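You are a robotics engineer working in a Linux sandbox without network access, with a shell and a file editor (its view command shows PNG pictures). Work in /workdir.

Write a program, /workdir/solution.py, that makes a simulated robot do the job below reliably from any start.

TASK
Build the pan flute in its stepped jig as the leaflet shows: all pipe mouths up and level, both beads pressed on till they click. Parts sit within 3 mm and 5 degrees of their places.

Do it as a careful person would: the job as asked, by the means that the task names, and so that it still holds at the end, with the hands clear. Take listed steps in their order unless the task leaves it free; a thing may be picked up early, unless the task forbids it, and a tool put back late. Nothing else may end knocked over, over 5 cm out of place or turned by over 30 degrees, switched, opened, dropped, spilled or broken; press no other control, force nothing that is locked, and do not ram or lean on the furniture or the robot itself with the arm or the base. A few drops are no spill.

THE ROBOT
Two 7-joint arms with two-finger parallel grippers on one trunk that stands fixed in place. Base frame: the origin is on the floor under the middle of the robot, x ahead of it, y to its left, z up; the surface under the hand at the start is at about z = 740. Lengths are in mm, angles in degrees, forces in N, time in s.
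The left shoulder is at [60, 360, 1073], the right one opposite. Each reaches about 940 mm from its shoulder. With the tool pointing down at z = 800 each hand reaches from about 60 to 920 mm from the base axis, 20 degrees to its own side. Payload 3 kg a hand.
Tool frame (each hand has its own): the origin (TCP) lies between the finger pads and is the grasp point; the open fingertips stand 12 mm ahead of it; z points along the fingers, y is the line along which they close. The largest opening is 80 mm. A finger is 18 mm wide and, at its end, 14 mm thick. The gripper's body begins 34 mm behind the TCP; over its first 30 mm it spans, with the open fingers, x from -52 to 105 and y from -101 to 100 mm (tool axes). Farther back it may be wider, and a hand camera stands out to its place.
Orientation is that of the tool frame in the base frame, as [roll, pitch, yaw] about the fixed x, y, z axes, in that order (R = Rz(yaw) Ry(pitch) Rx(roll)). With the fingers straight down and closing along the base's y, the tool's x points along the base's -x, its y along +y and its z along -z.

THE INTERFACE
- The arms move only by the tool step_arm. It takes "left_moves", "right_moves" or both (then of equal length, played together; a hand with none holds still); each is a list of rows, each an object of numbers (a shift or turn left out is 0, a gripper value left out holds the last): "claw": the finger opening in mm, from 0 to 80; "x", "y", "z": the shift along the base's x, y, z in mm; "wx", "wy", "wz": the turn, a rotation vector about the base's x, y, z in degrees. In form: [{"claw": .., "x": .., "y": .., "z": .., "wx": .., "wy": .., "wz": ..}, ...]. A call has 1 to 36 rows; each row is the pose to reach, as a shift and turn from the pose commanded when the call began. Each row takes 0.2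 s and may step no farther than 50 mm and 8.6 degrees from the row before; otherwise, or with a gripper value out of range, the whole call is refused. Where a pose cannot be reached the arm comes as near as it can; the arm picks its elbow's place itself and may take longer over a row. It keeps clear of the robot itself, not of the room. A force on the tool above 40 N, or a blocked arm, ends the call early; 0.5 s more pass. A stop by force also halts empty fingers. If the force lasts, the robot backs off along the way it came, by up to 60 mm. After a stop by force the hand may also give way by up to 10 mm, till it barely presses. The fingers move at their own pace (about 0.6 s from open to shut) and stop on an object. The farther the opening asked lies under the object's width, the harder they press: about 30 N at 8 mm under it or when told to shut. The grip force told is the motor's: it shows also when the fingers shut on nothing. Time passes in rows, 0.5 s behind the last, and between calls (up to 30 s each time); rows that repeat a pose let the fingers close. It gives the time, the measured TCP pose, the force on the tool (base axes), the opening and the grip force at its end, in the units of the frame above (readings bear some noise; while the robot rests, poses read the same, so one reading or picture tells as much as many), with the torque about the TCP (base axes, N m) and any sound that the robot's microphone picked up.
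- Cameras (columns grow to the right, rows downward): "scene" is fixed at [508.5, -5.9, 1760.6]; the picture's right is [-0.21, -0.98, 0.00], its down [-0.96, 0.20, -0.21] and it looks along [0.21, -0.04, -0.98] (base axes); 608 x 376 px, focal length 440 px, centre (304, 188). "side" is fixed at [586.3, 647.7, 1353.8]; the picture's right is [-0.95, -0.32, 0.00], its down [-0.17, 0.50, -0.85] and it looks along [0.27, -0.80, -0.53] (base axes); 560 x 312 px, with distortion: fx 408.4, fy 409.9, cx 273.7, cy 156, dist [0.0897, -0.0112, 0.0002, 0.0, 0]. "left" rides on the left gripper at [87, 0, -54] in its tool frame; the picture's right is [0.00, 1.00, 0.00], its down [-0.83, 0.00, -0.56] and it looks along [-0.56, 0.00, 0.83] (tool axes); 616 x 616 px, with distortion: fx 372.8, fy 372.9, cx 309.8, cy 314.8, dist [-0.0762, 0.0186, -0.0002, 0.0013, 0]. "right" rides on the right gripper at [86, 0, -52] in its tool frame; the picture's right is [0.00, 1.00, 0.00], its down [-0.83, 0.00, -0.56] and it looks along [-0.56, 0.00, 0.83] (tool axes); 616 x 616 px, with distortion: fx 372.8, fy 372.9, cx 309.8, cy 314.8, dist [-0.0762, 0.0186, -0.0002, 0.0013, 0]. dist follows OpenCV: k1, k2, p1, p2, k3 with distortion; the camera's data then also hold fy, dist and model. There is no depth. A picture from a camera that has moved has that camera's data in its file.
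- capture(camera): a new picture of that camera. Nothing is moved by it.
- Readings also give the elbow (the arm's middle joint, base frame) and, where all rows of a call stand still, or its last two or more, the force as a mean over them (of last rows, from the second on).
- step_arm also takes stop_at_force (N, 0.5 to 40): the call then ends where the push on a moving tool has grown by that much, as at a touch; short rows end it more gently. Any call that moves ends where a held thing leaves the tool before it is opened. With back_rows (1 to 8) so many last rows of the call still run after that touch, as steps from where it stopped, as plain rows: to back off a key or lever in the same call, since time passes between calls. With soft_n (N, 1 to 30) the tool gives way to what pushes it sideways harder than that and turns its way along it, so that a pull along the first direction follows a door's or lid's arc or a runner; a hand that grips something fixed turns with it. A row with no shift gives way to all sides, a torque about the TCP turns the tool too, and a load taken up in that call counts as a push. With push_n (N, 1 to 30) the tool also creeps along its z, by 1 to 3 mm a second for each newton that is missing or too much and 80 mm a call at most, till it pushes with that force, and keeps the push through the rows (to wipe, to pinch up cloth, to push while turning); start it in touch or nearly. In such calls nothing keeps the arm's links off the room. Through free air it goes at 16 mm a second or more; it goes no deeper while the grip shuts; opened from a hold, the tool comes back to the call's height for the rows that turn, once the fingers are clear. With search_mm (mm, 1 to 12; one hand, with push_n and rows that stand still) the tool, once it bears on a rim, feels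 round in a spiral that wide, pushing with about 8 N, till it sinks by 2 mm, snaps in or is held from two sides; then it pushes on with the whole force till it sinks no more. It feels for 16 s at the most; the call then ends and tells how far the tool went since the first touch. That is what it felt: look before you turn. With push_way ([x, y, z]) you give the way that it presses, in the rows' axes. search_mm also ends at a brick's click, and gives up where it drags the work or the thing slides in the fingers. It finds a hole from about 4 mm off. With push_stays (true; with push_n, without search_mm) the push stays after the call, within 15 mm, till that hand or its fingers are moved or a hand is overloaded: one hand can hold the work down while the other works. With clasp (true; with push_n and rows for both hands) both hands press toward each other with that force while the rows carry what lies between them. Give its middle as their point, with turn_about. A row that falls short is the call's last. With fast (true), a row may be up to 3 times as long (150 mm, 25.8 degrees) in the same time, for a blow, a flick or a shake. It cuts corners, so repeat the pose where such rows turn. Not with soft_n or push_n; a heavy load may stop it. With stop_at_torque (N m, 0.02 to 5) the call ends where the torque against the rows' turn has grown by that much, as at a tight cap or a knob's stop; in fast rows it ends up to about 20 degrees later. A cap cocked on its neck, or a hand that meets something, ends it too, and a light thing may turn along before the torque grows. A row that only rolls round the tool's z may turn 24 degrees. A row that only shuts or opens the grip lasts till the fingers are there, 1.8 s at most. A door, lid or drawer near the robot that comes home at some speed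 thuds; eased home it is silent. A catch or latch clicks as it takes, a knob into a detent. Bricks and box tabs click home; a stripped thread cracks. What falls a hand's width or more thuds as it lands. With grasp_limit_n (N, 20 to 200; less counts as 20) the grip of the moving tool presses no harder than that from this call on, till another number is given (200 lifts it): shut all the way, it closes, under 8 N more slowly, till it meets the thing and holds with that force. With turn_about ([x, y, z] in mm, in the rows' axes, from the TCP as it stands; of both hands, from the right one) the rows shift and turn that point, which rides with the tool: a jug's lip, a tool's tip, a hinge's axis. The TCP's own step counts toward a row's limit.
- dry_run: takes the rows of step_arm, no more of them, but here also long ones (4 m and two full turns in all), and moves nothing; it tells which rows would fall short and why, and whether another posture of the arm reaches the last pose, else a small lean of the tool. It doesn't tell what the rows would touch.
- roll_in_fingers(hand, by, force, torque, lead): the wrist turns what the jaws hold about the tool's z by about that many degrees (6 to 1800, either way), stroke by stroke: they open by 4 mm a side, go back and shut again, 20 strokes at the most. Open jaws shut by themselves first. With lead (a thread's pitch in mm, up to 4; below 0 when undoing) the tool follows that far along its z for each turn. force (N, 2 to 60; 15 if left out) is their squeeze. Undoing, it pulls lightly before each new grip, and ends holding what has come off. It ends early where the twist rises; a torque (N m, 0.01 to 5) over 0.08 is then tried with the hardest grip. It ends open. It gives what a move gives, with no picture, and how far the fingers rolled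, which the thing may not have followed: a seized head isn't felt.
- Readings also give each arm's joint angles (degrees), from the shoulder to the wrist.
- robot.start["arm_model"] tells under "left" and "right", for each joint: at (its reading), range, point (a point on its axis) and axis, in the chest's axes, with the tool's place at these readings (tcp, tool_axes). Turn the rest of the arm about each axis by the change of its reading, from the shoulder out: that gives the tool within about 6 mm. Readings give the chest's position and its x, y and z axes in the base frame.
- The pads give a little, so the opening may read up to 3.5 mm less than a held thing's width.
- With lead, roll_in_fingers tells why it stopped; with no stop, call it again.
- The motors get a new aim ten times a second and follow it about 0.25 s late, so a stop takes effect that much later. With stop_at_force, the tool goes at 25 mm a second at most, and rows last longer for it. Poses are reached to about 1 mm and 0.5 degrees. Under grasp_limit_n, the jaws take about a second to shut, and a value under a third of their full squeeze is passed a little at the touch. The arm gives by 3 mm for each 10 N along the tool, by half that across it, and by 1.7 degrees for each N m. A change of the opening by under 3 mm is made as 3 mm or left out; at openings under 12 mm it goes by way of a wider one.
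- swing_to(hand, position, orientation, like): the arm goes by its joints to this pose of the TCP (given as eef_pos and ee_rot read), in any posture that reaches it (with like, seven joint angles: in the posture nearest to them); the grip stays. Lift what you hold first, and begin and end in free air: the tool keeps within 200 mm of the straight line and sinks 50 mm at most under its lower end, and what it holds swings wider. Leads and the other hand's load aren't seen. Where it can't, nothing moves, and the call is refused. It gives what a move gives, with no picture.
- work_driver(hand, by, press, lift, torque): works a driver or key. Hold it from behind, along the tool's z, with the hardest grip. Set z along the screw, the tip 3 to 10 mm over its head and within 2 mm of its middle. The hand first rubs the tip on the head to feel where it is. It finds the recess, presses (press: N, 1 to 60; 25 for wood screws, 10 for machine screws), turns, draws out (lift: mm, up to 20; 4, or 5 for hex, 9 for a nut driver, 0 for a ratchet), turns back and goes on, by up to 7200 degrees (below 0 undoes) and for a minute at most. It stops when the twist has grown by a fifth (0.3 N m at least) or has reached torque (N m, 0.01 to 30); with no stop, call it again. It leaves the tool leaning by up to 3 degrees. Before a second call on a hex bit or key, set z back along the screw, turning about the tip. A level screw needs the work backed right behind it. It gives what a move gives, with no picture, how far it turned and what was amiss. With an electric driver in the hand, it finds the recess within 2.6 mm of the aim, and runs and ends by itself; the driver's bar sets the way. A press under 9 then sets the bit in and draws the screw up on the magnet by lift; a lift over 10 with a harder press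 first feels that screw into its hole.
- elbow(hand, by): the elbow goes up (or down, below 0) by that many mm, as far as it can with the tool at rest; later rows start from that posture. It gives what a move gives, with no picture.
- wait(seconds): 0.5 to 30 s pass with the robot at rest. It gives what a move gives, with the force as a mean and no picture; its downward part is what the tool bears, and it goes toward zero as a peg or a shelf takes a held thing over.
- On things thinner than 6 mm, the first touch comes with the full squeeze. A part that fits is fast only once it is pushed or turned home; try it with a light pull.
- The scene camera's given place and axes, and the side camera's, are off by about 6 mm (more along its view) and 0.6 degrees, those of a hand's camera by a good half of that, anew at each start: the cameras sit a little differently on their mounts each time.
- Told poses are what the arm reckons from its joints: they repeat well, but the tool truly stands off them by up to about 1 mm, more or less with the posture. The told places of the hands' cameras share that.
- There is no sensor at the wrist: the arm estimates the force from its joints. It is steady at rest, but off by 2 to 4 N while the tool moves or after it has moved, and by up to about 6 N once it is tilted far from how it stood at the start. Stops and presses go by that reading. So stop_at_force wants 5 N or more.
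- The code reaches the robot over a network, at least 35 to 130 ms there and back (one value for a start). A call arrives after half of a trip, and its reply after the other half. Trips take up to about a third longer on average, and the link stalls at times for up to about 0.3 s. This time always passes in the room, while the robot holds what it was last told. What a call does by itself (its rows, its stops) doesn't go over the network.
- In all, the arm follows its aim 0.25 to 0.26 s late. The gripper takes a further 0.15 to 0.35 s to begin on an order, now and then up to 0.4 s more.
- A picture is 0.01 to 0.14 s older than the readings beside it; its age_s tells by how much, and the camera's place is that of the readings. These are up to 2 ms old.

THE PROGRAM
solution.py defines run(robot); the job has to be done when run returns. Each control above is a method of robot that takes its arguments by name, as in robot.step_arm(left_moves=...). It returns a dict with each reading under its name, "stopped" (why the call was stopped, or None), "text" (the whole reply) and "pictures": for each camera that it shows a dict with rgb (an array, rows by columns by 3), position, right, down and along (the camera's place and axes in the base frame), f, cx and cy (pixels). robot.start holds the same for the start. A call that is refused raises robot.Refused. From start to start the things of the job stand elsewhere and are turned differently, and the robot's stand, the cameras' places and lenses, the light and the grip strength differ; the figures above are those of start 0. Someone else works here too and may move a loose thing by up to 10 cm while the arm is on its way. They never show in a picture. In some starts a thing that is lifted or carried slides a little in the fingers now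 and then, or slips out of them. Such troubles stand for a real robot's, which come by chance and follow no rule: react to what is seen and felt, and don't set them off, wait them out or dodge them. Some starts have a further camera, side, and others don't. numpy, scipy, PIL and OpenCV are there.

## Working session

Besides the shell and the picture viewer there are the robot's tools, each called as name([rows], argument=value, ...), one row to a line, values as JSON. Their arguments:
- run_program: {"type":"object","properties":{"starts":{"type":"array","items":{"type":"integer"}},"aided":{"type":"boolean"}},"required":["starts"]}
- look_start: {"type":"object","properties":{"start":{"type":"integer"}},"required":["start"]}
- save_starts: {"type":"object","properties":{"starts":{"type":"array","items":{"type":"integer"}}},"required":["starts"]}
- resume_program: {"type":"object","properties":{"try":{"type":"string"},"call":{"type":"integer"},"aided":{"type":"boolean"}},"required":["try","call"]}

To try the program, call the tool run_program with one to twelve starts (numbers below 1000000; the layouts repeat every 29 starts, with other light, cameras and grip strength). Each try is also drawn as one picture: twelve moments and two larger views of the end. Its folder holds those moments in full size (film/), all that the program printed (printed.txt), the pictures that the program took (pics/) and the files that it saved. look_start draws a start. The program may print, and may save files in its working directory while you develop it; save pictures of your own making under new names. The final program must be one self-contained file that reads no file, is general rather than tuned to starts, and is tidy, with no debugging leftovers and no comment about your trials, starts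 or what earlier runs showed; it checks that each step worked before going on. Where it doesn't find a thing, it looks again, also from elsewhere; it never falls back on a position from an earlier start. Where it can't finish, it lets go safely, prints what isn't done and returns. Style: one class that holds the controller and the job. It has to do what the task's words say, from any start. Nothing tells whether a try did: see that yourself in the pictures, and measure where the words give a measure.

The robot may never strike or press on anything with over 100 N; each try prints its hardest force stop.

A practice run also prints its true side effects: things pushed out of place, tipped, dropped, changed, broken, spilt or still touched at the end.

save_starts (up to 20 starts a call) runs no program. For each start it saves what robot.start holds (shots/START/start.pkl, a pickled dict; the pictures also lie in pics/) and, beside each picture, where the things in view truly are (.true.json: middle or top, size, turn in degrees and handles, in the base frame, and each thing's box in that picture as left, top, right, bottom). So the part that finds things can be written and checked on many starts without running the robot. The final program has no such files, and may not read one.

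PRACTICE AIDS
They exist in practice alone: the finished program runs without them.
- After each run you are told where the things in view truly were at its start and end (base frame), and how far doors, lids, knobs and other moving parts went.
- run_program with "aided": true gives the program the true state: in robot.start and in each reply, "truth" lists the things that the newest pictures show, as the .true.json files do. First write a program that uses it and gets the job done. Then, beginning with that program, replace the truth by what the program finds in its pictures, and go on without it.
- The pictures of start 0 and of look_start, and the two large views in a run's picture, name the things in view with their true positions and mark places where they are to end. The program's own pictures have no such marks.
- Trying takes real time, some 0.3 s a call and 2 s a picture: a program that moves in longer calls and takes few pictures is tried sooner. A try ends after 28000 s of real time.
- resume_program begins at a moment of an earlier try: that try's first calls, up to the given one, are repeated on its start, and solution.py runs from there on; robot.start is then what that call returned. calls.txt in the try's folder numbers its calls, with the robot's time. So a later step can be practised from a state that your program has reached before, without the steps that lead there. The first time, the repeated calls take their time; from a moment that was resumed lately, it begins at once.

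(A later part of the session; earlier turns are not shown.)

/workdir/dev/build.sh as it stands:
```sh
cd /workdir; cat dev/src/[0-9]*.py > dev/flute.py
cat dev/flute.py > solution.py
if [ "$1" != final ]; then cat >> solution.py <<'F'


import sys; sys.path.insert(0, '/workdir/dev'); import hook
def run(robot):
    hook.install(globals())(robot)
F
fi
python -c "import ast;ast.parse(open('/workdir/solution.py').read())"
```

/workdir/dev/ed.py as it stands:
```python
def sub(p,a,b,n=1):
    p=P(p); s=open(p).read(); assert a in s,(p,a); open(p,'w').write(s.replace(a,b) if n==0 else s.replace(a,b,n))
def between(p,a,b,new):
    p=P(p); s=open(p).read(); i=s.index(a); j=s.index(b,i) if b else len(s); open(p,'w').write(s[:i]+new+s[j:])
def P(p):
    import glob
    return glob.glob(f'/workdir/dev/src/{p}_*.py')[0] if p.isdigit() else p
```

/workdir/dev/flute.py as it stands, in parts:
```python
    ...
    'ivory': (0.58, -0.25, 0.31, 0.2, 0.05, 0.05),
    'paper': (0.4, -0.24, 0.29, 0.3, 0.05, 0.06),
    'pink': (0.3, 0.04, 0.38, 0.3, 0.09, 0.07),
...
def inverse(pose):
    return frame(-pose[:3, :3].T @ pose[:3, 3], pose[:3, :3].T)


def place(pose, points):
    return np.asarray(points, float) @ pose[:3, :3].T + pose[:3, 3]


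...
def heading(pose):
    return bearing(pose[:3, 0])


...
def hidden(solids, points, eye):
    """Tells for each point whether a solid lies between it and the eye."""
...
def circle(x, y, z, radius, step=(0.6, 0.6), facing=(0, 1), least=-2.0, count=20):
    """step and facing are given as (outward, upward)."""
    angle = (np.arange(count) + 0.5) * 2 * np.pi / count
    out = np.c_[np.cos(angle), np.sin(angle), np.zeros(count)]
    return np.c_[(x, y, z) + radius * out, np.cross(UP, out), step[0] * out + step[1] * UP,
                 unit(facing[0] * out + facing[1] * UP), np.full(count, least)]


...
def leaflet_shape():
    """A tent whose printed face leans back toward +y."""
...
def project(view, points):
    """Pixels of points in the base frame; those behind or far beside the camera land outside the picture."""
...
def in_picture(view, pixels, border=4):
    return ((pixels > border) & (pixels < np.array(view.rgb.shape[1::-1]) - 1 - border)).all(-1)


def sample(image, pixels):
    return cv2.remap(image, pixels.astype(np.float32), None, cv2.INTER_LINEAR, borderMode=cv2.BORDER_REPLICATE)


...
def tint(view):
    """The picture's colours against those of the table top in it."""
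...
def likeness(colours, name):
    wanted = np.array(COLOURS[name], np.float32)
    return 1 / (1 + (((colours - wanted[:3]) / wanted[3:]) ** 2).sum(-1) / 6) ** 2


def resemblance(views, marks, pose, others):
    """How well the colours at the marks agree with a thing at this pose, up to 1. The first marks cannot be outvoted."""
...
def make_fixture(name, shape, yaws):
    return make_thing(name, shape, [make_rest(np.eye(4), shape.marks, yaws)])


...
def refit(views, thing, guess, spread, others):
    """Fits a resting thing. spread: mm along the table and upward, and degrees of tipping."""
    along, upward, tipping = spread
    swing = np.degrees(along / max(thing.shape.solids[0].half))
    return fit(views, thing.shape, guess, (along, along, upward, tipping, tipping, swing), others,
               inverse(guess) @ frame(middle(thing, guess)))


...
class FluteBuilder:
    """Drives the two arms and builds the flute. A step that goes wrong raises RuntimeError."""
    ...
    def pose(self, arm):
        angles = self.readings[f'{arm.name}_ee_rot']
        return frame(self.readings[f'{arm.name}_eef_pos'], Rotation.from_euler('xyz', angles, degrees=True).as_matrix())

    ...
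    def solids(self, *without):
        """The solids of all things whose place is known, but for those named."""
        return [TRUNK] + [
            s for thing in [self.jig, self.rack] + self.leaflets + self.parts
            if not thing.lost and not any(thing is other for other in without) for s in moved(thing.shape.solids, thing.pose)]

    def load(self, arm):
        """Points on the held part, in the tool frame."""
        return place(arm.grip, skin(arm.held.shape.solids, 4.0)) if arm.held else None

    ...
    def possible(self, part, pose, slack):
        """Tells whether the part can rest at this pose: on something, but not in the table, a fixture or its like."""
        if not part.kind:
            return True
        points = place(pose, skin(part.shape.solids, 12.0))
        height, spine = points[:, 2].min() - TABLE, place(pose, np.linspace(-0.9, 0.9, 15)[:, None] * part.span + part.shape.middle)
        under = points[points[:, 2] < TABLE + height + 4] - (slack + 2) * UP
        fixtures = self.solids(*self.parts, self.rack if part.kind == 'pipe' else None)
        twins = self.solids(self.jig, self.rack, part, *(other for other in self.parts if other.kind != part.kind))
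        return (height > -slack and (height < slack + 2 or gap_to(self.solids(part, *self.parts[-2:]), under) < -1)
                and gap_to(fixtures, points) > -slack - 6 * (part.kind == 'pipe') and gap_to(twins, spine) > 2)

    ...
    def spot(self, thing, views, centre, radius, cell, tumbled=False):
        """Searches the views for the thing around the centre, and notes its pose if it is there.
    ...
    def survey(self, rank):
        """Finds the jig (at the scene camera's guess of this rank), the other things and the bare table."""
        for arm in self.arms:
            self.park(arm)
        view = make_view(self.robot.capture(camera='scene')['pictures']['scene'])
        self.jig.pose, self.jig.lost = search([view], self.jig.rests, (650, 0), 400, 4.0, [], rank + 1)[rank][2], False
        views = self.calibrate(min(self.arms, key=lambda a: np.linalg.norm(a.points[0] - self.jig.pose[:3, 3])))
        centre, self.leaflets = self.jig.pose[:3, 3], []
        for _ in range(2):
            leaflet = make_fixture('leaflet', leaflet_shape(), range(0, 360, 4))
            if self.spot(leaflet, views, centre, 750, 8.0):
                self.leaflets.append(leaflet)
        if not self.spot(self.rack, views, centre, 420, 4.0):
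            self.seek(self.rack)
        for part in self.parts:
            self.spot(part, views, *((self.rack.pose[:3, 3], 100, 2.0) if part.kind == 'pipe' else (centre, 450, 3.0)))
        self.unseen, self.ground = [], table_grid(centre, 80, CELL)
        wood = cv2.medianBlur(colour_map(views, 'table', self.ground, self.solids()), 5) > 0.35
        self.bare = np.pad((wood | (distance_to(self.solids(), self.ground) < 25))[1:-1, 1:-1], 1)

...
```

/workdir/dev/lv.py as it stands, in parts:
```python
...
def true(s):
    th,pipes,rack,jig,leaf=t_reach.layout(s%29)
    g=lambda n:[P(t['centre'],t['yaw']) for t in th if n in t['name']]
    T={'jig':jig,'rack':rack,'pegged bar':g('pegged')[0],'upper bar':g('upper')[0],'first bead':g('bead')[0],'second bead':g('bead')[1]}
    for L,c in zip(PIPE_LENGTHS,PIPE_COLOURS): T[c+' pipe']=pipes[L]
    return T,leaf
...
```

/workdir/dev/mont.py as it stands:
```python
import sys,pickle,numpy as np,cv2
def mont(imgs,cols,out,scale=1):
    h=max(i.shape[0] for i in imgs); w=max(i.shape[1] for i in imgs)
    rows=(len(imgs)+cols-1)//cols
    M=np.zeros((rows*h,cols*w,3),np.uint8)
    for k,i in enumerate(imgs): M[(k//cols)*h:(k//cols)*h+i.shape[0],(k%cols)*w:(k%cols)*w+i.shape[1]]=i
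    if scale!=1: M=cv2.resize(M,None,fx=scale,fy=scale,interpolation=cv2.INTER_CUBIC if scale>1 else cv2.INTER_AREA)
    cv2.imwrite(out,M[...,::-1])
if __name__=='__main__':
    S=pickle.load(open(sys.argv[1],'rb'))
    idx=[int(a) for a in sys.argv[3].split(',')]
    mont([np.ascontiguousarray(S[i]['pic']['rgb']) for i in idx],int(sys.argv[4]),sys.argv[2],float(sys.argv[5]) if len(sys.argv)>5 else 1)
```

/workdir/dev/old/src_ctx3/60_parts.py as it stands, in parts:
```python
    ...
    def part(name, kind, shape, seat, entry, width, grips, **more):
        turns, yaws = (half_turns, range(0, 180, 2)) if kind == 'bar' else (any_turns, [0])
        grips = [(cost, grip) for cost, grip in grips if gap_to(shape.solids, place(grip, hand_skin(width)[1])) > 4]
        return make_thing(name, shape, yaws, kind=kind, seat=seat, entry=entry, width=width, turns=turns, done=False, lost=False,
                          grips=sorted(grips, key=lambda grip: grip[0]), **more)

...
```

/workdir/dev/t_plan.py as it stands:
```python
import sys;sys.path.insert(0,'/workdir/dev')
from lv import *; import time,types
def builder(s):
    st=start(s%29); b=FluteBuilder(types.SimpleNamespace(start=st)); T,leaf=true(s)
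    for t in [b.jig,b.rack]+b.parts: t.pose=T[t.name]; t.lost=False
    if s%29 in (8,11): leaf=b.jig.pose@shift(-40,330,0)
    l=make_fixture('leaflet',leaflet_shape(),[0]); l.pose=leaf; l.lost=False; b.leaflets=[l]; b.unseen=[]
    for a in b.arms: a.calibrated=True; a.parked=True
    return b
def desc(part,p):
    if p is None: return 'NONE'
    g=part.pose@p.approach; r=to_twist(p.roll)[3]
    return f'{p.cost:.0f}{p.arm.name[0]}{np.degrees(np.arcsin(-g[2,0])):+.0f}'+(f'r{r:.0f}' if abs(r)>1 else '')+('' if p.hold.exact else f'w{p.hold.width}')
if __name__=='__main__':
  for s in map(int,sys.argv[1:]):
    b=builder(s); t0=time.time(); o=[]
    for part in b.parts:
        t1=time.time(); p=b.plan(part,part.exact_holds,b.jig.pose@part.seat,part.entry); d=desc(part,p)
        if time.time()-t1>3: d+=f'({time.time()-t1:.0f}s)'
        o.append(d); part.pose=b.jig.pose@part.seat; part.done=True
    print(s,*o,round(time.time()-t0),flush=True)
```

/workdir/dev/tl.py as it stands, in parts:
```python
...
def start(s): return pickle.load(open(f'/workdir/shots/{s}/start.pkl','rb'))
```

View /workdir/start0/pics/000_scene.png

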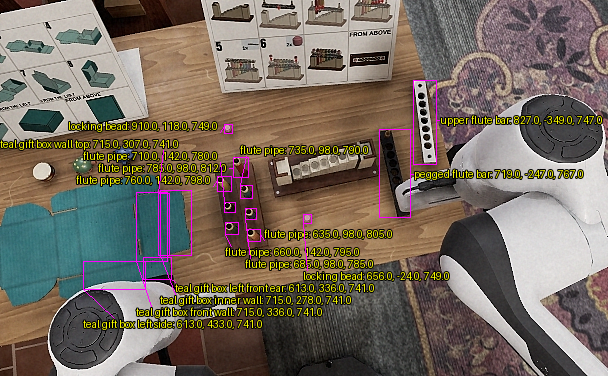

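```bash
cd /workdir; python - <<'E'
import json,glob,numpy as np
for n in range(29):
    seen={}
    for f in glob.glob(f'shots/{n}/pics/000_*.true.json'):
        for t in json.load(open(f))['things']:
            if 'leaf' in t['name'] or 'jig' in t['name']:
                seen[(t['name'],tuple(t['centre'][:2]))]=t['yaw']
    print(n,[(k[0][:8],k[1],v) for k,v in seen.items()])
E
cat dev/t_survey.py | head -60; ls dev/surveys | head -40
```

```text
0 []
1 []
2 []
3 []
4 [('leaflet', (495.0, -327.0), 172.0)]
5 [('leaflet', (611.0, -358.0), 175.0)]
6 []
7 [('leaflet', (600.0, -258.0), -170.0)]
8 []
9 []
10 [('leaflet', (500.0, -243.0), 171.0)]
11 []
12 []
13 []
14 [('leaflet', (623.0, -324.0), 176.0)]
15 [('leaflet', (581.0, -323.0), -169.0)]
16 []
17 []
18 []
19 []
20 []
21 [('leaflet', (492.0, -425.0), 178.0)]
22 [('leaflet', (626.0, -255.0), -177.0)]
23 [('leaflet', (458.0, -231.0), -179.0)]
24 []
25 [('leaflet', (597.0, -315.0), 176.0)]
26 [('leaflet', (480.0, -235.0), -171.0)]
27 []
28 []
"""Replays the survey's searches on saved calibration views; draws the table map."""
from t_plan import *; from mont import mont
def surveyed(run,n=5):
    s=int(run.split('start')[1]); D,V=load(run,range(n)); b=FluteBuilder(types.SimpleNamespace(start=start(s%29)))
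    b.park=lambda a:None; b.robot.capture=lambda camera:start(s%29); 
    def cal(arm): b.jig.pose=D['jig']; return V
    b.calibrate=cal; b.seek=lambda t:print('SEEK',t.name); b.survey(0)
    for a in b.arms: a.calibrated=True; a.parked=True
    return s,b,V
def top(b,title,extra=()):
    im=cv2.resize(np.where(b.bare[::-1,::-1,None],np.uint8([255,240,200]),np.uint8([150,150,150])),(604,604),interpolation=cv2.INTER_NEAREST); c=b.jig.pose[:2,3]
    px=lambda p:(np.c_[302-(p[:,1]-c[1])*.75,302-(p[:,0]-c[0])*.75]).astype(np.int32)
    for t,col in [(l,(90,90,90)) for l in b.leaflets]+[(b.jig,(120,80,30)),(b.rack,(120,80,30))]+[(p,(255,0,0)) for p in b.parts]:
        for s in moved(t.shape.solids,t.pose) if not t.lost else []: cv2.polylines(im,[cv2.convexHull(px(skin([s],8)))],True,col,1)
    for s in extra: cv2.polylines(im,[cv2.convexHull(px(skin([s],8)))],True,(0,150,0),1)
    cv2.putText(im,title,(5,20),0,.7,(0,0,0),2); return im
if __name__=='__main__':
    ims=[]
    for run in sys.argv[2:]:
        t0=time.time(); s,b,V=surveyed(run); T,leaf=true(s); off=b.jig.pose@inverse(T['jig']); o=[]
        for t in [b.rack]+b.parts:
            o.append('LOST:'+t.name if t.lost else '%.1f'%min(np.linalg.norm((off@T[n])[:2,3]-t.pose[:2,3]) for n in T if n.split()[-1]=='bead'==t.name.split()[-1] or n==t.name))
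        print(run,s%29,len(b.leaflets),*o,round(time.time()-t0),flush=True); ims.append(top(b,run))
        pickle.dump(dict(poses=[t.pose for t in [b.jig,b.rack]+b.parts],leaflets=[l.pose for l in b.leaflets],bare=b.bare,ground=b.ground),open(f'/workdir/dev/surveys/{s%29}.pkl','wb'))
    mont(ims,4,sys.argv[1],.7)
0.pkl
11.pkl
12.pkl
14.pkl
16.pkl
17.pkl
18.pkl
19.pkl
20.pkl
22.pkl
25.pkl
27.pkl
3.pkl
4.pkl
5.pkl
8.pkl
```

```bash
cd /workdir; python - <<'E'
import pickle,glob,numpy as np
for f in sorted(glob.glob('dev/surveys/*.pkl')):
    d=pickle.load(open(f,'rb')); J=d['poses'][0]; Ji=np.linalg.inv(J)
    print(f[12:], J[:2,3].round(), [((Ji@l)[:2,3].round().tolist(), round(np.degrees(np.arctan2((Ji@l)[1,0],(Ji@l)[0,0])))) for l in d['leaflets']])
E
ls runs | tr '\n' ' '; cat dev/hook.py
```

```text
0.pkl [765. -85.] []
11.pkl [815. -35.] [([-78.0, 268.0], -2)]
12.pkl [815. -36.] []
14.pkl [515. -65.] [([-108.0, 260.0], -4), ([-565.0, 318.0], 0)]
16.pkl [ 765. -135.] [([-124.0, 271.0], 7), ([-654.0, 318.0], 0)]
17.pkl [ 765. -135.] [([-125.0, 246.0], 20), ([-614.0, 317.0], 0)]
18.pkl [815. -36.] []
19.pkl [764. -85.] [([-67.0, 310.0], 7), ([-658.0, 319.0], 0)]
20.pkl [765.  14.] [([-85.0, 265.0], 4), ([-564.0, 322.0], 0)]
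22.pkl [565. -15.] [([-62.0, 241.0], 3), ([-526.0, 317.0], 0)]
25.pkl [515. -65.] [([-82.0, 251.0], -4)]
27.pkl [ 765. -186.] [([-85.0, 292.0], 10), ([-583.0, 318.0], 0)]
3.pkl [766. -37.] [([51.0, 255.0], -11)]
4.pkl [515. -64.] []
5.pkl [515. -65.] [([-97.0, 294.0], -5), ([-504.0, 321.0], 0)]
8.pkl [765. -86.] []
003_start4 004_start4 005_start12 006_start7 006_start9 007_start9 008_start29 008_start32 008_start33 008_start34 008_start37 008_start40 008_start41 008_start43 008_start48 008_start51 008_start54 008_start56 009_start9 010_start9 011_start9 012_start9 013_start100 013_start102 013_start103 013_start104 013_start105 013_start107 014_start4 015_start4 016_start103 016_start9 017_start0 017_start104 017_start107 017_start4 018_start104 018_start107 018_start27 018_start3 018_start4 018_start8 019_start12 019_start19 019_start22 019_start3 020_start12 020_start19 020_start22 020_start3 021_start201 021_start205 021_start209 021_start210 021_start216 021_start223 022_start233 022_start236 022_start240 022_start252 023_start261 023_start264 023_start273 023_start280 023_start283 023_start286 """Development logging, wrapped round the clean program."""
import numpy as np; np.set_printoptions(suppress=True)
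import pickle, time, os, functools, traceback, numpy as np, cv2
def install(G):
    B=G['FluteBuilder']; LOG=[]; t0=time.time(); VIEWS=[]; G['VIEWS']=VIEWS
    f=open('log.txt','a')
    def log(*a):
        print(f'[{time.time()-t0:5.0f}]',*a,file=f,flush=True)
    G['log']=log
    tw=lambda T:np.array2string(G['to_twist'](T),precision=2,suppress_small=True,max_line_width=200)
    G['tw']=tw
    play=B.play
    def play2(self,arm,poses,claw=None,**o):
        try:
            F=G.get('FAULTS',{}); f=arm.held and F.get(arm.held.name)
            if f and not o and claw is None and len(poses)>1:
                f[0]-=1
                if f[0]<0:
                    del F[arm.held.name]; k=max(1,int(len(poses)*f[1])); play(self,arm,poses[:k]); poses=poses[k-1:]
                    for c in (arm.width+5,0): self.robot.step_arm(**{arm.name+'_moves':[dict(claw=float(c))]*3})
                    print('DROPPED',arm.held.name,'at',self.pose(arm)[:3,3].round(),'t',self.readings['clock']); log('DROPPED',arm.held.name)
            r=play(self,arm,poses,claw,**o)
        except RuntimeError as ex:
            R=self.readings; h=arm.name; log(f'  play! {h[0]} n={len(poses)} t={R["clock"]} at',self.pose(arm)[:3,3].round(1),'F',R[h+'_wrist_force'],'gap',R[h+'_finger_gap'],{k:v for k,v in R.items() if not k.startswith(('left','right','chest')) and k not in('text','pictures','clock','truth')}); raise
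        R=self.readings; h=arm.name; p=self.pose(arm); g=poses[-1]
        e=np.r_[p[:3,3]-g[:3,3],G['to_twist'](p@G['inverse'](g))[3:]]
        txt=R['text'].split('clock')[0].strip().replace('\n',' ')
        extra={k:v for k,v in R.items() if not k.startswith(('left','right','chest')) and k not in('text','stopped','pictures','clock','truth')}
        log(f'  play {h[0]} n={len(poses)} claw={claw} {o or ""} t={R["clock"]} at',p[:3,3].round(1),'err',e.round(1),'F',R[h+'_wrist_force'],'gap',R[h+'_finger_gap'],R[h+'_finger_force'],'q',np.round(R[h+'_joint angles']).astype(int),txt[:300],extra or '')
        return r
    B.play=play2
    look=B.look; inspect=B.inspect
    def note(self,arm,v):
        if hasattr(v,'id'): return
        v.id=len(VIEWS)
        VIEWS.append(dict(rgb=v.rgb.astype(np.uint8),told=v.told,pose=v.pose,focal=v.focal,centre=v.centre,dist=v.dist,arm=arm.name,tool=self.pose(arm),gap=self.gap(arm),held=arm.held and arm.held.name,grip=arm.grip,truth=getattr(self.robot,'truth',None),
            things={t.name:t.pose for t in [self.jig,self.rack]+self.parts}))
        log(f'  look #{v.id}')
    def look2(self,arm):
        v=look(self,arm); note(self,arm,v); return v
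    def inspect2(self,arm,v):
        note(self,arm,v); return inspect(self,arm,v)
    B.look=look2; B.inspect=inspect2
    fit=G['fit']; QUIET=[]; spot=B.spot
    def spot2(self,thing,views,*a):
        QUIET.append(1)
        try: r=spot(self,thing,views,*a)
        finally: QUIET.pop()
        if r: G['fit'](views,thing.shape,thing.pose,np.full(6,.01),self.solids(thing)); log('    lean',round(G['lean'](thing.pose)))
        return r
    B.spot=spot2
    def fit2(views,shape,guess,spread,others=(),pivot=np.eye(4)):
        t=time.time(); r=fit(views,shape,guess,spread,others,pivot)
        name=getattr(shape,'name','whole')
        if QUIET: return r
        log(f'    fit {name} {[getattr(v,"id","s") for v in views]} sup {r.support:.2f} n {r.count} at',r.pose[:3,3].round(1),round(G['heading'](r.pose),1),'d',tw(G['inverse'](guess@pivot)@r.pose@pivot),f'{time.time()-t:.1f}s')
        for v in views:
            if hasattr(v,'id') and r.count:
                e=G['edge_evidence'](v,shape,r.pose,pivot,list(others),np.zeros(6))
                if e is not None: VIEWS[v.id].setdefault('fits',[]).append((name,r.pose,r.support,e.pixels.astype(np.float32),(e.strength*(abs(e.offset)<1.2)).max(1)>.15))
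        return r
    G['fit']=fit2
    def show(a):
        if isinstance(a,list) and len(a)>8 and hasattr(a[0],'rolls'): return f'{len(a)}holds'
        if hasattr(a,'name'): return a.name
        if isinstance(a,np.ndarray): return str((a[:3,3] if a.shape==(4,4) else a).round(1)) if a.size<=16 else '[..]'
        if isinstance(a,(list,tuple)): return '['+','.join(show(x) for x in a[:8])+']'
        if hasattr(a,'id'): return f'#{a.id}'
        return str(a)[:60]
    skip=('play','look','pose','gap','solids','glide','rise','set_gap','__init__','load','seat_of','seated','hands','on_table','plan_stroke','plan_push','effort','onward_cost','attempt','use','descend','advance','possible')
    for n,m in list(vars(B).items()):
        if callable(m) and n not in skip and not isinstance(m,staticmethod):
            def w(self,*a,_m=m,_n=n,**k):
                if _n=='plan' and len(a)>4: return _m(self,*a,**k)
                log(_n,*[show(x) for x in a]); t=time.time()
                try: r=_m(self,*a,**k)
                except RuntimeError as e: log(_n,'RAISED',e); raise
                if r is not None: log(_n,'->',show(r),f'{time.time()-t:.1f}s')
                return r
            setattr(B,n,w)
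    import types
    class Counting:
        def __init__(s,r,start,n): s.r=r; s.start=start; s.n=n; s.Refused=r.Refused
        def __getattr__(s,k):
            m=getattr(s.r,k)
            def call(*a,**kw):
                s.n+=1; r=m(*a,**kw); s.truth=r.get('truth') if isinstance(r,dict) else None
                if k=='capture' and r.get('truth'): log('    TRUE',*[f"{t['name'][-4:]}{t['size'][2]:.0f}:{t['centre']}/{t.get('tilt')}".replace('.0','').replace(' ','') for t in r['truth'] if 'bead' in t['name'] or ('flute' in t['name'] and t.get('tilt'))])
                return r
            return call
    TK=('pose','done','lost','seat','misses','shut_in','clicked'); AK=('jig','mount','calibrated','parked','aim','grip','anchor','width','origin')
    def save(b,tag):
        st=dict(start=b.robot.start,n=b.robot.n,tag=tag,clock=b.readings['clock'],things=[{k:getattr(t,k) for k in TK if hasattr(t,k)} for t in [b.jig,b.rack]+b.parts],
                own={k:getattr(b,k) for k in ('ground','bare','clicks')},
                leaflets=[l.pose for l in b.leaflets],arms=[dict({k:getattr(a,k) for k in AK if hasattr(a,k)},held=a.held and a.held.name) for a in b.arms],readings={k:v for k,v in b.readings.items() if k!='pictures'})
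        st['start']={k:v for k,v in st['start'].items()}
        st['start']['pictures']={k:dict(v,rgb=np.zeros((8,8,3),np.uint8)) for k,v in st['start']['pictures'].items()}
        pickle.dump(st,open(f'ck_{b.robot.n:03d}.pkl','wb')); log('CHECKPOINT',b.robot.n,tag)
    for n in ('advance','seat','free_bead'):
        def w(self,*a,_m=getattr(B,n),_n=n):
            save(self,_n+' '+show(a[0])); return _m(self,*a)
        setattr(B,n,w)
    attempt=B.attempt
    def attempt2(self,step,*a):
        def st(*a):
            try: step(*a)
            except Exception as e:
                print(f'TROUBLE t={self.readings["clock"]:.0f} n={self.robot.n}',*[show(x) for x in a[:1]],':',e); log('TROUBLE',e); raise
        return attempt(self,st,*a)
    B.attempt=attempt2
    for n in ('seek','move_aside','topple','rake','press','empty_hand'):
        def w(self,*a,_m=getattr(B,n),_n=n):
            t=self.readings['clock']; r=_m(self,*a)
            if r is not False: print(f'{_n} t={t:.0f}..{self.readings["clock"]:.0f}',*[show(x) for x in a])
            return r
        setattr(B,n,w)
    def restore(robot,st):
        b=B(Counting(robot,st['start'],st['n'])); b.readings=st['readings']; b.unseen=[]; vars(b).update(st['own'])
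        for t,d in zip([b.jig,b.rack]+b.parts,st['things']): vars(t).update(d)
        for p in st['leaflets']:
            l=G['make_fixture']('leaflet',G['leaflet_shape'](),[0]); l.pose=p; l.lost=False; b.leaflets.append(l)
        for a,d in zip(b.arms,st['arms']): vars(a).update(d); a.held=next((p for p in b.parts if p.name==d['held']),None)
        b.survey=lambda rank:None; b.tag=st['tag']
        if not b.tag.startswith('free_bead'): b.free_bead=lambda bead:None
        return b
    G['restore']=restore
    def run(robot):
        if robot.start['clock']>1: b=restore(robot,pickle.load(open('/workdir/runs/'+open('/workdir/dev/resume.txt').read().strip(),'rb')))
        else: b=B(Counting(robot,robot.start,0)); b.tag=''
        for t in [b.jig,b.rack]+b.parts: t.shape.name=t.name
        if os.path.exists('/workdir/dev/faults.txt'):
            rng=np.random.default_rng(int(abs(b.readings['left_eef_pos'][0])*10+abs(b.readings['right_eef_pos'][1])*1000))
            names=[p.name for p in b.parts]; pick=list(rng.choice(names[1:8],2,replace=False))+[rng.choice([names[0],names[8],names[9],names[10]])]
            G['FAULTS']={n:[int(rng.random()<.6),rng.uniform(.3,.9)] for n in pick}
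        try:
            if os.path.exists('/workdir/dev/exp.py'): exec(open('/workdir/dev/exp.py').read(),G); G['experiment'](b)
            else:
                if b.tag.startswith('seat'): b.attempt(b.seat,b.hands()[0])
                b.build(); b.finish()
        except Exception as e: print('CRASH',repr(e)); log(traceback.format_exc())
        for a in b.arms: log('mount',a.name,tw(a.mount))
        print('real',round(time.time()-t0),'clock',b.readings['clock'],'clicks',b.clicks,'leaflets',len(b.leaflets))
        pickle.dump(dict(views=VIEWS,mount={a.name:a.mount for a in b.arms},jig=b.jig.pose),open('views.pkl','wb'))
    return run
```

```bash
cd /workdir; cat > dev/t_leaf.py <<'E'
from t_survey import *
import flute
for run in sys.argv[1:]:
    s=int(run.split('start')[1]); D,V=load(run,range(5)); b=FluteBuilder(types.SimpleNamespace(start=start(s%29))); b.jig.pose=D['jig']; b.jig.lost=False
    t0=time.time(); c=b.jig.pose[:3,3]; out=[]
    for _ in range(2):
        l=make_fixture('leaflet', leaflet_shape(), range(0, 360, 4))
        if b.spot(l,V,c,750,8.0):
            others=b.solids(l); f=refit(V,l,l.pose,(1,.4,.1),others); col=resemblance(V,l.rests[0].marks,l.pose,others)
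            b.leaflets.append(l); P=inverse(b.jig.pose)@l.pose; out.append((P[:2,3].round().tolist(),round(heading(P)),round(f.support,2),f.count,round(col,2)))
    print(run,s%29,out,round(time.time()-t0),flush=True)
E
python - <<'E'
import sys; sys.path.insert(0,'/workdir/dev')
from ed import *
sub('70','''        if not part.kind:
            return True
''','''        if not part.kind:
            return all(np.linalg.norm((pose - leaflet.pose)[:3, 3]) > 250 for leaflet in self.leaflets) or part is self.rack
''')
E
sh dev/build.sh; export OMP_NUM_THREADS=1 OPENBLAS_NUM_THREADS=1; (python dev/t_leaf.py 023_start261 023_start264 023_start273 023_start280 023_start283 023_start286 022_start233 022_start236 022_start240 022_start252 > /tmp/a.txt 2>&1 &  python dev/t_leaf.py 021_start201 021_start205 021_start209 021_start210 021_start216 021_start223 018_start27 018_start8 018_start104 018_start107 > /tmp/b.txt 2>&1; wait); cat /tmp/a.txt /tmp/b.txt
```

```text
023_start261 0 [([19.0, 311.0], -8, 0.99, 351, np.float64(0.58)), ([-657.0, 317.0], 0, 0.68, 130, np.float64(0.47))] 1
023_start264 3 [([51.0, 256.0], -11, 0.93, 415, np.float64(0.63)), ([-657.0, 318.0], 0, 0.64, 173, np.float64(0.48))] 1
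023_start273 12 [([-129.0, 295.0], -13, 0.95, 417, np.float64(0.53))] 1
023_start280 19 [([-68.0, 310.0], 7, 0.94, 347, np.float64(0.47))] 2
023_start283 22 [([-61.0, 241.0], 3, 0.98, 363, np.float64(0.69)), ([-548.0, 316.0], 0, 0.87, 89, np.float64(0.57))] 1
023_start286 25 [([-83.0, 249.0], -4, 0.97, 360, np.float64(0.74)), ([-719.0, 318.0], -1, 0.9, 55, np.float64(0.64))] 1
022_start233 1 [([-115.0, 274.0], 13, 0.92, 392, np.float64(0.49))] 2
022_start236 4 [([22.0, 263.0], -8, 0.99, 325, np.float64(0.77)), ([-606.0, 310.0], 2, 0.84, 81, np.float64(0.63))] 1
022_start240 8 [([-54.0, 255.0], 4, 0.96, 375, np.float64(0.6)), ([-718.0, 320.0], 0, 0.83, 106, np.float64(0.55))] 2
022_start252 20 [([-86.0, 265.0], 5, 0.97, 365, np.float64(0.62)), ([-604.0, 318.0], 0, 0.97, 58, np.float64(0.48))] 1
021_start201 27 [([-89.0, 283.0], 11, 0.95, 390, np.float64(0.52)), ([-584.0, 303.0], 1, 0.82, 119, np.float64(0.49))] 1
021_start205 2 [([29.0, 275.0], 14, 0.94, 385, np.float64(0.54)), ([-717.0, 319.0], 0, 0.76, 102, np.float64(0.6))] 1
021_start209 6 [([-20.0, 325.0], 2, 0.93, 363, np.float64(0.58)), ([-600.0, 318.0], 0, 0.85, 173, np.float64(0.51))] 1
021_start210 7 [([-86.0, 295.0], 10, 0.97, 353, np.float64(0.5)), ([-718.0, 318.0], -1, 0.68, 78, np.float64(0.46))] 1
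021_start216 13 [([-40.0, 295.0], 0, 0.97, 393, np.float64(0.64)), ([-656.0, 318.0], 0, 0.87, 112, np.float64(0.53))] 1
021_start223 20 [([-85.0, 265.0], 5, 0.94, 370, np.float64(0.61)), ([-563.0, 317.0], 0, 0.75, 74, np.float64(0.58))] 1
018_start27 27 [([-85.0, 294.0], 10, 0.95, 386, np.float64(0.64)), ([-720.0, 319.0], 0, 0.78, 107, np.float64(0.57))] 1
018_start8 8 [([-54.0, 256.0], 5, 0.96, 384, np.float64(0.53)), ([-600.0, 316.0], 1, 0.96, 152, np.float64(0.44))] 2
018_start104 17 [([-128.0, 246.0], 20, 0.95, 396, np.float64(0.58)), ([-665.0, 315.0], 0, 0.8, 77, np.float64(0.56))] 1
018_start107 20 [([-86.0, 265.0], 5, 0.96, 370, np.float64(0.64)), ([-565.0, 318.0], 0, 0.76, 76, np.float64(0.59))] 1
```

```bash
cd /workdir; cat > dev/t_leaf2.py <<'E'
from t_survey import *
from mont import mont
ims=[]
for run in sys.argv[1:]:
    s=int(run.split('start')[1]); D,V=load(run,range(5)); b=FluteBuilder(types.SimpleNamespace(start=start(s%29))); b.jig.pose=D['jig']; b.jig.lost=False
    c=b.jig.pose[:3,3]; l=make_fixture('leaflet', leaflet_shape(), range(0, 360, 4)); b.spot(l,V,c,750,8.0)
    for name,w,pts in l.rests[0].marks:
        P=place(l.pose,pts); vals=[]
        for v in V:
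            px=project(v,P); seen=in_picture(v,px,1)&~hidden(b.solids()+v.solids,P,v.pose[:3,3]); col=sample(tint(v),px[None])[0]; col[~seen]=np.nan; vals.append(col)
        vals=np.array(vals); lk=likeness(vals,name)
        print(run,name,w,np.nanmean(lk).round(2), np.nanmedian(vals,(0,1)).round(2), [np.nanmean(lk[:,np.isclose(P[:,2],z)]).round(2) for z in np.unique(P[:,2].round(6))])
    for v in V[:1]+V[3:4]:
        im=v.rgb.astype(np.uint8).copy()
        for name,w,pts in l.rests[0].marks:
            for p in project(v,place(l.pose,pts)): cv2.circle(im,tuple(np.clip(p,-99,999).astype(int).tolist()),2,(255,0,0) if w==1 else (0,0,255),-1)
        ims.append(im)
mont(ims,2,'v/m.png',.9)
E
python dev/t_leaf2.py 023_start280 022_start233 2>&1 | grep -v Warn | cut -c1-220
```

```text
  print(run,name,w,np.nanmean(lk).round(2), np.nanmedian(vals,(0,1)).round(2), [np.nanmean(lk[:,np.isclose(P[:,2],z)]).round(2) for z in np.unique(P[:,2].round(6))])
023_start280 paper 1.0 0.41 [ 0.3  -0.17  0.23] [np.float32(0.4), np.float32(0.37), np.float32(0.36), np.float32(0.28), np.float32(0.19), np.float32(0.33), np.float32(0.51), np.float32(0.62), np.float32(0.53), np.float32
023_start280 table 0.6 0.63 [-0.37  0.04 -0.04] [np.float32(0.91), np.float32(0.5), np.float32(0.64), np.float32(0.51), np.float32(0.57), np.float32(0.46), np.float32(0.59), np.float32(0.57), np.float32(0.93)]
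023_start280 paper -0.4 0.06 [ 0.11 -0.02  0.02] [np.float32(0.02), np.float32(0.02), np.float32(0.02), np.float32(0.02), np.float32(0.01), np.float32(0.39)]
022_start233 paper 1.0 0.52 [ 0.34 -0.19  0.24] [np.float32(0.49), np.float32(0.44), np.float32(0.36), np.float32(0.38), np.float32(0.45), np.float32(0.6), np.float32(0.64), np.float32(0.67), np.float32(0.67), np.float32
022_start233 table 0.6 0.52 [-0.47  0.06 -0.04] [np.float32(0.75), np.float32(0.54), np.float32(0.5), np.float32(0.44), np.float32(0.36), np.float32(0.64), np.float32(0.64), np.float32(0.46), np.float32(0.32)]
022_start233 paper -0.4 0.13 [ 0.08 -0.02  0.03] [np.float32(0.02), np.float32(0.0), np.float32(0.02), np.float32(0.0), np.float32(0.45), np.float32(0.5)]
```

View /workdir/v/m.png

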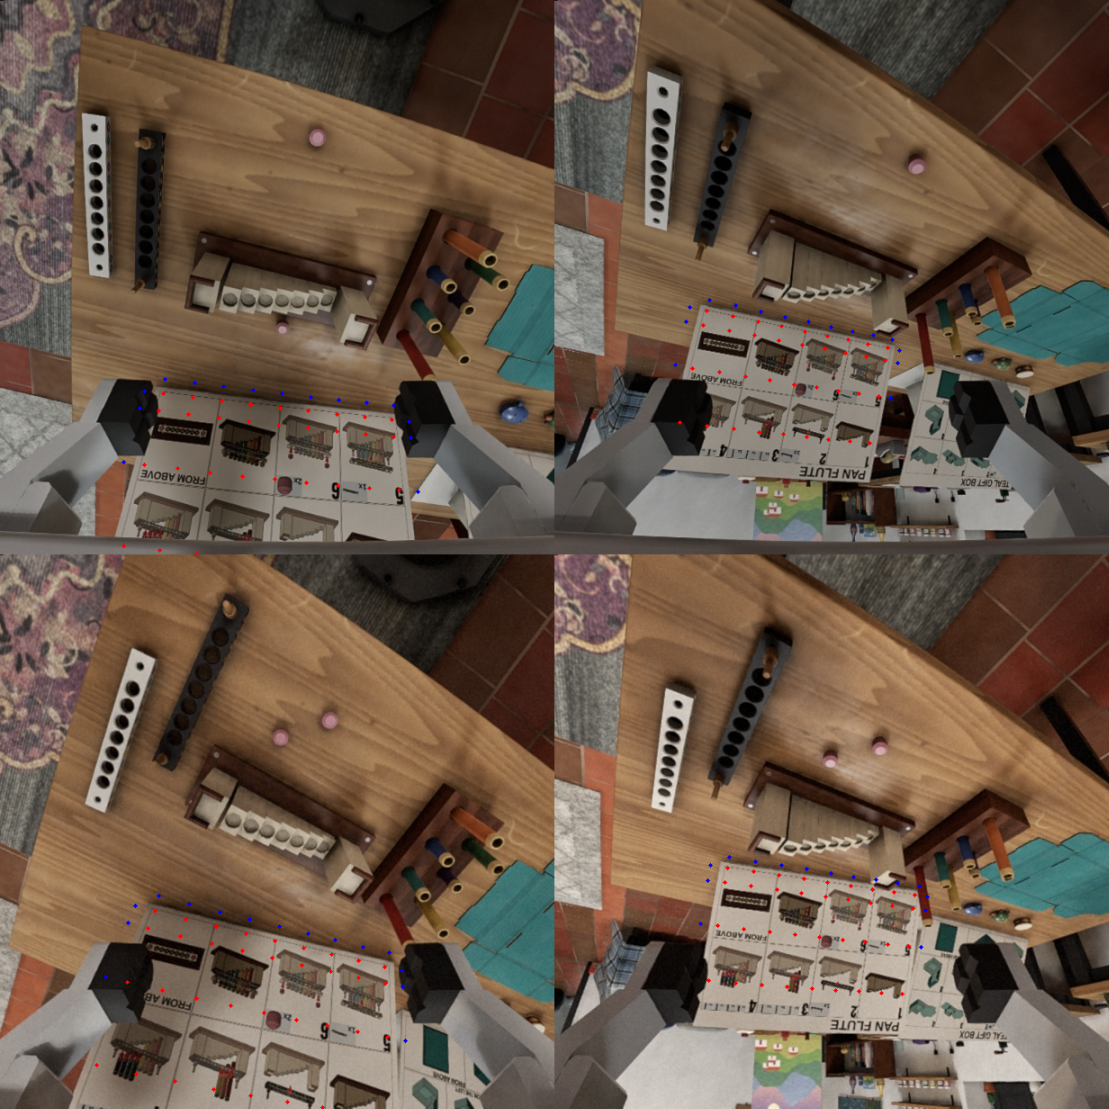

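```bash
cd /workdir; grep -n "'paper'" dev/src/* | cut -c1-80; python - <<'E'
import sys; sys.path.insert(0,'/workdir/dev')
from ed import *
sub('00',"'paper': (0.4, -0.24, 0.29, 0.3, 0.05, 0.06)","'paper': (0.35, -0.21, 0.26, 0.4, 0.07, 0.08)")
E
sh dev/build.sh; export OMP_NUM_THREADS=1 OPENBLAS_NUM_THREADS=1; (python dev/t_leaf.py 023_start261 023_start264 023_start273 023_start280 023_start283 023_start286 022_start233 022_start236 022_start240 022_start252 013_start100 013_start102 013_start105 > /tmp/a.txt 2>&1 &  python dev/t_leaf.py 021_start201 021_start205 021_start209 021_start210 021_start216 021_start223 018_start27 018_start8 018_start104 018_start107 019_start12 019_start19 018_start4 > /tmp/b.txt 2>&1; wait); cat /tmp/a.txt /tmp/b.txt | sed 's/np.float64//g'
```

```text
dev/src/00_head.py:46:    'paper': (0.4, -0.24, 0.29, 0.3, 0.05, 0.06),
dev/src/20_shapes.py:144:    marks = [('paper', 1.0, place(face, spots(across, [
dev/src/20_shapes.py:146:             ('paper', -0.4, place(face, spots((-226, 2
023_start261 0 [([19.0, 311.0], -8, 0.99, 351, (0.73)), ([-717.0, 317.0], 0, 0.6, 104, (0.56))] 1
023_start264 3 [([51.0, 256.0], -11, 0.93, 415, (0.74)), ([-535.0, 318.0], 0, 0.57, 196, (0.56))] 1
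023_start273 12 [([-129.0, 295.0], -13, 0.95, 417, (0.71)), ([-509.0, 311.0], 14, 0.56, 130, (0.58))] 1
023_start280 19 [([-68.0, 310.0], 7, 0.94, 347, (0.66))] 1
023_start283 22 [([-61.0, 241.0], 3, 0.98, 363, (0.81)), ([-527.0, 316.0], 0, 0.88, 75, (0.74))] 1
023_start286 25 [([-83.0, 249.0], -4, 0.97, 360, (0.84)), ([-528.0, 316.0], 0, 0.85, 71, (0.67))] 1
022_start233 1 [([-115.0, 274.0], 13, 0.92, 392, (0.64)), ([-585.0, 317.0], 0, 0.73, 125, (0.47))] 2
022_start236 4 [([22.0, 263.0], -8, 0.99, 325, (0.81)), ([-601.0, 317.0], 0, 1.0, 83, (0.52))] 1
022_start240 8 [([-54.0, 255.0], 4, 0.96, 375, (0.68)), ([-603.0, 319.0], 0, 0.95, 149, (0.55))] 1
022_start252 20 [([-86.0, 265.0], 5, 0.97, 365, (0.69)), ([-564.0, 318.0], 0, 0.78, 69, (0.63))] 1
013_start100 13 [([-43.0, 284.0], 0, 0.97, 394, (0.72)), ([-590.0, 306.0], 0, 0.94, 150, (0.58))] 1
013_start102 15 [([-67.0, 258.0], 11, 0.98, 354, (0.8)), ([-523.0, 316.0], 0, 0.85, 58, (0.67))] 1
013_start105 18 [([27.0, 270.0], -18, 0.95, 414, (0.73)), ([396.0, -5.0], -90, 0.69, 221, (0.45))] 2
021_start201 27 [([-89.0, 283.0], 11, 0.95, 390, (0.69)), ([-723.0, 301.0], 1, 0.81, 97, (0.64))] 1
021_start205 2 [([29.0, 275.0], 14, 0.94, 385, (0.66)), ([-717.0, 319.0], 0, 0.76, 102, (0.64))] 1
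021_start209 6 [([-20.0, 325.0], 2, 0.93, 363, (0.7)), ([397.0, 18.0], -90, 0.73, 208, (0.46))] 1
021_start210 7 [([-86.0, 295.0], 10, 0.97, 353, (0.67)), ([-718.0, 318.0], -1, 0.68, 78, (0.54))] 2
021_start216 13 [([-40.0, 295.0], 0, 0.97, 393, (0.73)), ([-603.0, 318.0], 0, 0.97, 151, (0.57))] 1
021_start223 20 [([-85.0, 265.0], 5, 0.94, 370, (0.68)), ([-563.0, 317.0], 0, 0.75, 74, (0.59))] 1
018_start27 27 [([-85.0, 294.0], 10, 0.95, 386, (0.68)), ([-720.0, 319.0], 0, 0.78, 107, (0.56))] 1
018_start8 8 [([-54.0, 256.0], 5, 0.96, 384, (0.68)), ([-600.0, 316.0], 1, 0.96, 152, (0.54))] 1
018_start104 17 [([-128.0, 246.0], 20, 0.95, 396, (0.71)), ([-665.0, 315.0], 0, 0.8, 77, (0.58))] 1
018_start107 20 [([-86.0, 265.0], 5, 0.96, 370, (0.7)), ([-565.0, 318.0], 0, 0.76, 76, (0.59))] 1
019_start12 12 [([-132.0, 295.0], -13, 0.98, 344, (0.71)), ([-600.0, 319.0], 0, 0.92, 173, (0.46))] 1
019_start19 19 [([-67.0, 310.0], 7, 0.95, 378, (0.69)), ([-720.0, 319.0], 0, 0.81, 116, (0.59))] 1
018_start4 4 [([21.0, 264.0], -8, 0.99, 329, (0.83)), ([-659.0, 318.0], 0, 0.88, 51, (0.47))] 1
```

```bash
cd /workdir; python - <<'E'
import sys; sys.path.insert(0,'/workdir/dev')
from ed import *
sub('70','''        centre, self.leaflets = self.jig.pose[:3, 3], []
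        for _ in range(2):
            leaflet = make_fixture('leaflet', leaflet_shape(), range(0, 360, 4))
            if self.spot(leaflet, views, centre, 750, 8.0):
                self.leaflets.append(leaflet)
''','''        centre, self.leaflets, yaws = self.jig.pose[:3, 3], [], range(0, 360, 4)
        for radius in (480, 750):
            leaflet = make_fixture('leaflet', leaflet_shape(), yaws)
            if self.spot(leaflet, views, centre, radius, 8.0):
                self.leaflets.append(leaflet)
                yaws = heading(leaflet.pose) + np.arange(-28, 29, 4)
''')
E
sh dev/build.sh; cat dev/t_dry.py | head -70; export OMP_NUM_THREADS=1 OPENBLAS_NUM_THREADS=1; (python dev/t_survey.py v/s1.png 023_start261 023_start264 023_start273 023_start280 023_start283 023_start286 022_start233 022_start236 022_start240 022_start252 013_start100 013_start102 > /tmp/a.txt 2>&1 &  python dev/t_survey.py v/s2.png  013_start105 021_start201 021_start205 021_start209 021_start210 021_start216 018_start104 013_start103 008_start34 008_start40 008_start43 007_start9 > /tmp/b.txt 2>&1; wait); cat /tmp/a.txt /tmp/b.txt | cut -c1-200
```

```text
"""Runs the job's decisions with the handling stubbed out, on saved surveys."""
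from t_survey import *
def dry(s,ims,change=None):
    b=FluteBuilder(types.SimpleNamespace(start=start(s),Refused=KeyError)); S=pickle.load(open(f'/workdir/dev/surveys/{s}.pkl','rb')); T,_=true(s)
    for t,p in zip([b.jig,b.rack]+b.parts,S['poses']): t.pose=T[t.name] if p is None else p; t.lost=False
    for p in S['leaflets']:
        l=make_fixture('leaflet',leaflet_shape(),[0]); l.pose=p; l.lost=False; b.leaflets.append(l)
    b.bare,b.ground,b.unseen=S['bare'],S['ground'],[]
    for a in b.arms: a.calibrated=a.parked=True
    if change: change(b)
    o=[]; t0=[time.time()]
    def say(x):
        dt=time.time()-t0[0]; t0[0]=time.time(); o.append(x+(f'({dt:.0f}s)' if dt>3 else ''))
    def J(p): return str(place(inverse(b.jig.pose),p[:3,3] if p.ndim==2 else p)[:2].round().astype(int).tolist()).replace(' ','')
    def pick(part,plan):
        a=plan.arm; say(part.name[:3]+':'+desc(part,plan)); a.held,a.grip,a.width=part,inverse(plan.hold.pose),plan.hold.width
        b.readings[a.name+'_finger_gap']=a.width
        for x in b.arms: x.parked=x is not a
    def seat(a): a.held.pose=b.seat_of(a.held); a.held.clicked=True; a.held=None
    def set_down(a,places):
        part=a.held; tools=(np.reshape(places,(-1,1,4,4))@part.turns@inverse(a.grip)).reshape(-1,4,4)
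        _,k=cheapest(a,shift(z=3)@tools,slant(tools),a.width+SPARE,b.solids(part),[30*UP]); goal=tools[k]@a.grip
        ims.append(top(b,f'{s} {part.name}',moved(part.shape.solids,goal))); say(f'->{J(goal)}lean{lean(goal):.0f}/{len(places)}')
        if part.kind=='bead' and lean(goal)>50: goal=shift(*middle(part,goal)[:2],TABLE)@turn('z',np.degrees(np.arctan2(goal[1,2],goal[0,2]))+90)@resting(part.shape,90)
        part.pose=goal; a.held=None
    def push(plan):
        say(f'p{plan.cost:.0f}'); plan.arm.aim=plan.tool
        for p in b.parts:
            if p.lost and p.kind=='bar': p.pose=shift(*(middle(p)+.55*plan.way)[:2],TABLE)@turn('z',heading(p.pose))
    rt=b.plan_raking
    def rake_target(a,bead):
        t=rt(a,bead); say(f'rake{J(bead.pose)}>'+''.join(map(J,t))+(' e%.1f'%b.effort(bead,shift(*t[-1][:2],TABLE)) if t else '')); return t
    def seek(p): p.lost=False
    b.pick,b.seat,b.set_down,b.push,b.plan_raking,b.seek=pick,seat,set_down,push,rake_target,seek
    b.survey=lambda r:None; b.look=lambda a:None; b.inspect=lambda a,v:None; b.confirm=b.spot=lambda *a:True; b.rise=lambda *a:None
    t1=time.time(); b.build(); print(s,*o,'OK' if all(p.done for p in b.parts) else f'FAILED {b.trouble}',round(time.time()-t1),flush=True)
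if __name__=='__main__':
    ims=[]
    for s in sys.argv[2:]: dry(int(s),ims)
    if ims: mont(ims,4,sys.argv[1],.7)
023_start261 0 2 0.9 1.4 0.7 0.9 1.1 1.0 0.6 0.8 1.0 1.5 0.4 0.5 10
023_start264 3 2 0.7 0.9 0.1 0.8 0.4 0.9 0.4 0.6 0.9 1.1 1.0 0.2 10
023_start273 12 2 2.0 0.6 2.3 2.3 2.4 2.2 2.2 2.2 2.2 0.5 1.4 1.3 10
023_start280 19 2 0.3 1.3 0.8 0.6 1.0 0.7 0.4 0.3 0.6 1.1 0.7 0.8 11
023_start283 22 2 1.0 1.3 1.4 1.9 1.2 1.3 1.1 0.9 1.9 0.2 1.0 1.2 10
023_start286 25 2 2.1 2.4 2.1 2.1 1.8 1.6 2.5 2.6 1.2 3.0 1.9 2.7 10
022_start233 1 2 0.1 0.2 0.6 0.2 0.7 0.3 0.4 0.4 0.3 0.4 0.6 0.5 10
022_start236 4 1 0.9 1.8 1.3 0.8 1.2 1.0 1.0 0.8 1.1 0.8 1.3 1.1 10
022_start240 8 2 1.4 0.6 1.1 1.1 1.4 1.6 1.1 1.1 1.5 0.6 0.8 0.9 10
022_start252 20 2 0.3 0.8 0.5 0.2 0.5 0.4 0.4 0.2 0.5 1.0 0.3 0.5 10
013_start100 13 2 9.3 3.9 8.4 9.0 9.4 9.7 8.4 8.5 9.5 2.3 6.4 8.8 10
013_start102 15 2 7.1 1.4 6.0 6.3 7.1 7.1 6.3 6.6 6.9 1.5 0.3 3.5 9
013_start105 18 1 0.2 0.9 0.3 0.4 0.6 0.4 0.3 0.2 0.4 0.9 0.6 0.7 10
021_start201 27 2 9.4 6.4 9.6 9.5 10.1 9.9 9.2 9.3 9.6 3.4 8.6 7.3 11
021_start205 2 2 2.2 1.8 2.2 2.3 2.6 2.6 2.3 2.1 2.5 1.4 2.1 1.9 9
021_start209 6 2 1.2 0.3 1.4 1.3 1.5 1.5 1.4 1.3 1.5 0.7 0.8 0.6 10
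021_start210 7 2 0.3 0.4 1.2 0.1 1.0 0.4 0.8 0.2 0.5 0.4 1.1 0.6 10
021_start216 13 2 1.6 1.7 1.1 1.6 1.2 1.5 1.1 1.4 1.5 1.3 1.4 2.3 11
018_start104 17 2 1.3 2.8 1.5 0.6 1.2 0.7 1.1 1.0 1.0 3.4 1.9 1.9 10
013_start103 16 2 0.8 0.6 1.2 0.9 1.4 1.0 1.0 0.9 0.9 1.5 0.9 1.6 10
008_start34 5 2 0.2 0.5 0.3 0.6 0.7 0.8 0.3 0.3 0.8 0.5 0.2 0.3 10
008_start40 11 2 0.5 1.1 0.7 0.7 1.4 0.8 0.5 0.3 0.7 1.0 0.9 0.7 10
008_start43 14 2 0.2 0.7 0.4 0.3 0.3 0.6 0.2 0.1 0.7 0.4 0.4 0.6 10
SEEK rack
Traceback (most recent call last):
  File "/workdir/dev/t_survey.py", line 20, in <module>
    t0=time.time(); s,b,V=surveyed(run); T,leaf=true(s); off=b.jig.pose@inverse(T['jig']); o=[]
                          ~~~~~~~~^^^^^
  File "/workdir/dev/t_survey.py", line 7, in surveyed
    b.calibrate=cal; b.seek=lambda t:print('SEEK',t.name); b.survey(0)
                                                           ~~~~~~~~^^^
  File "/workdir/dev/flute.py", line 1163, in survey
    self.spot(part, views, *((self.rack.pose[:3, 3], 100, 2.0) if part.kind == 'pipe' else (centre, 450, 3.0)))
                              ~~~~~~~~~~~~~~^^^^^^^
TypeError: 'NoneType' object is not subscriptable
```

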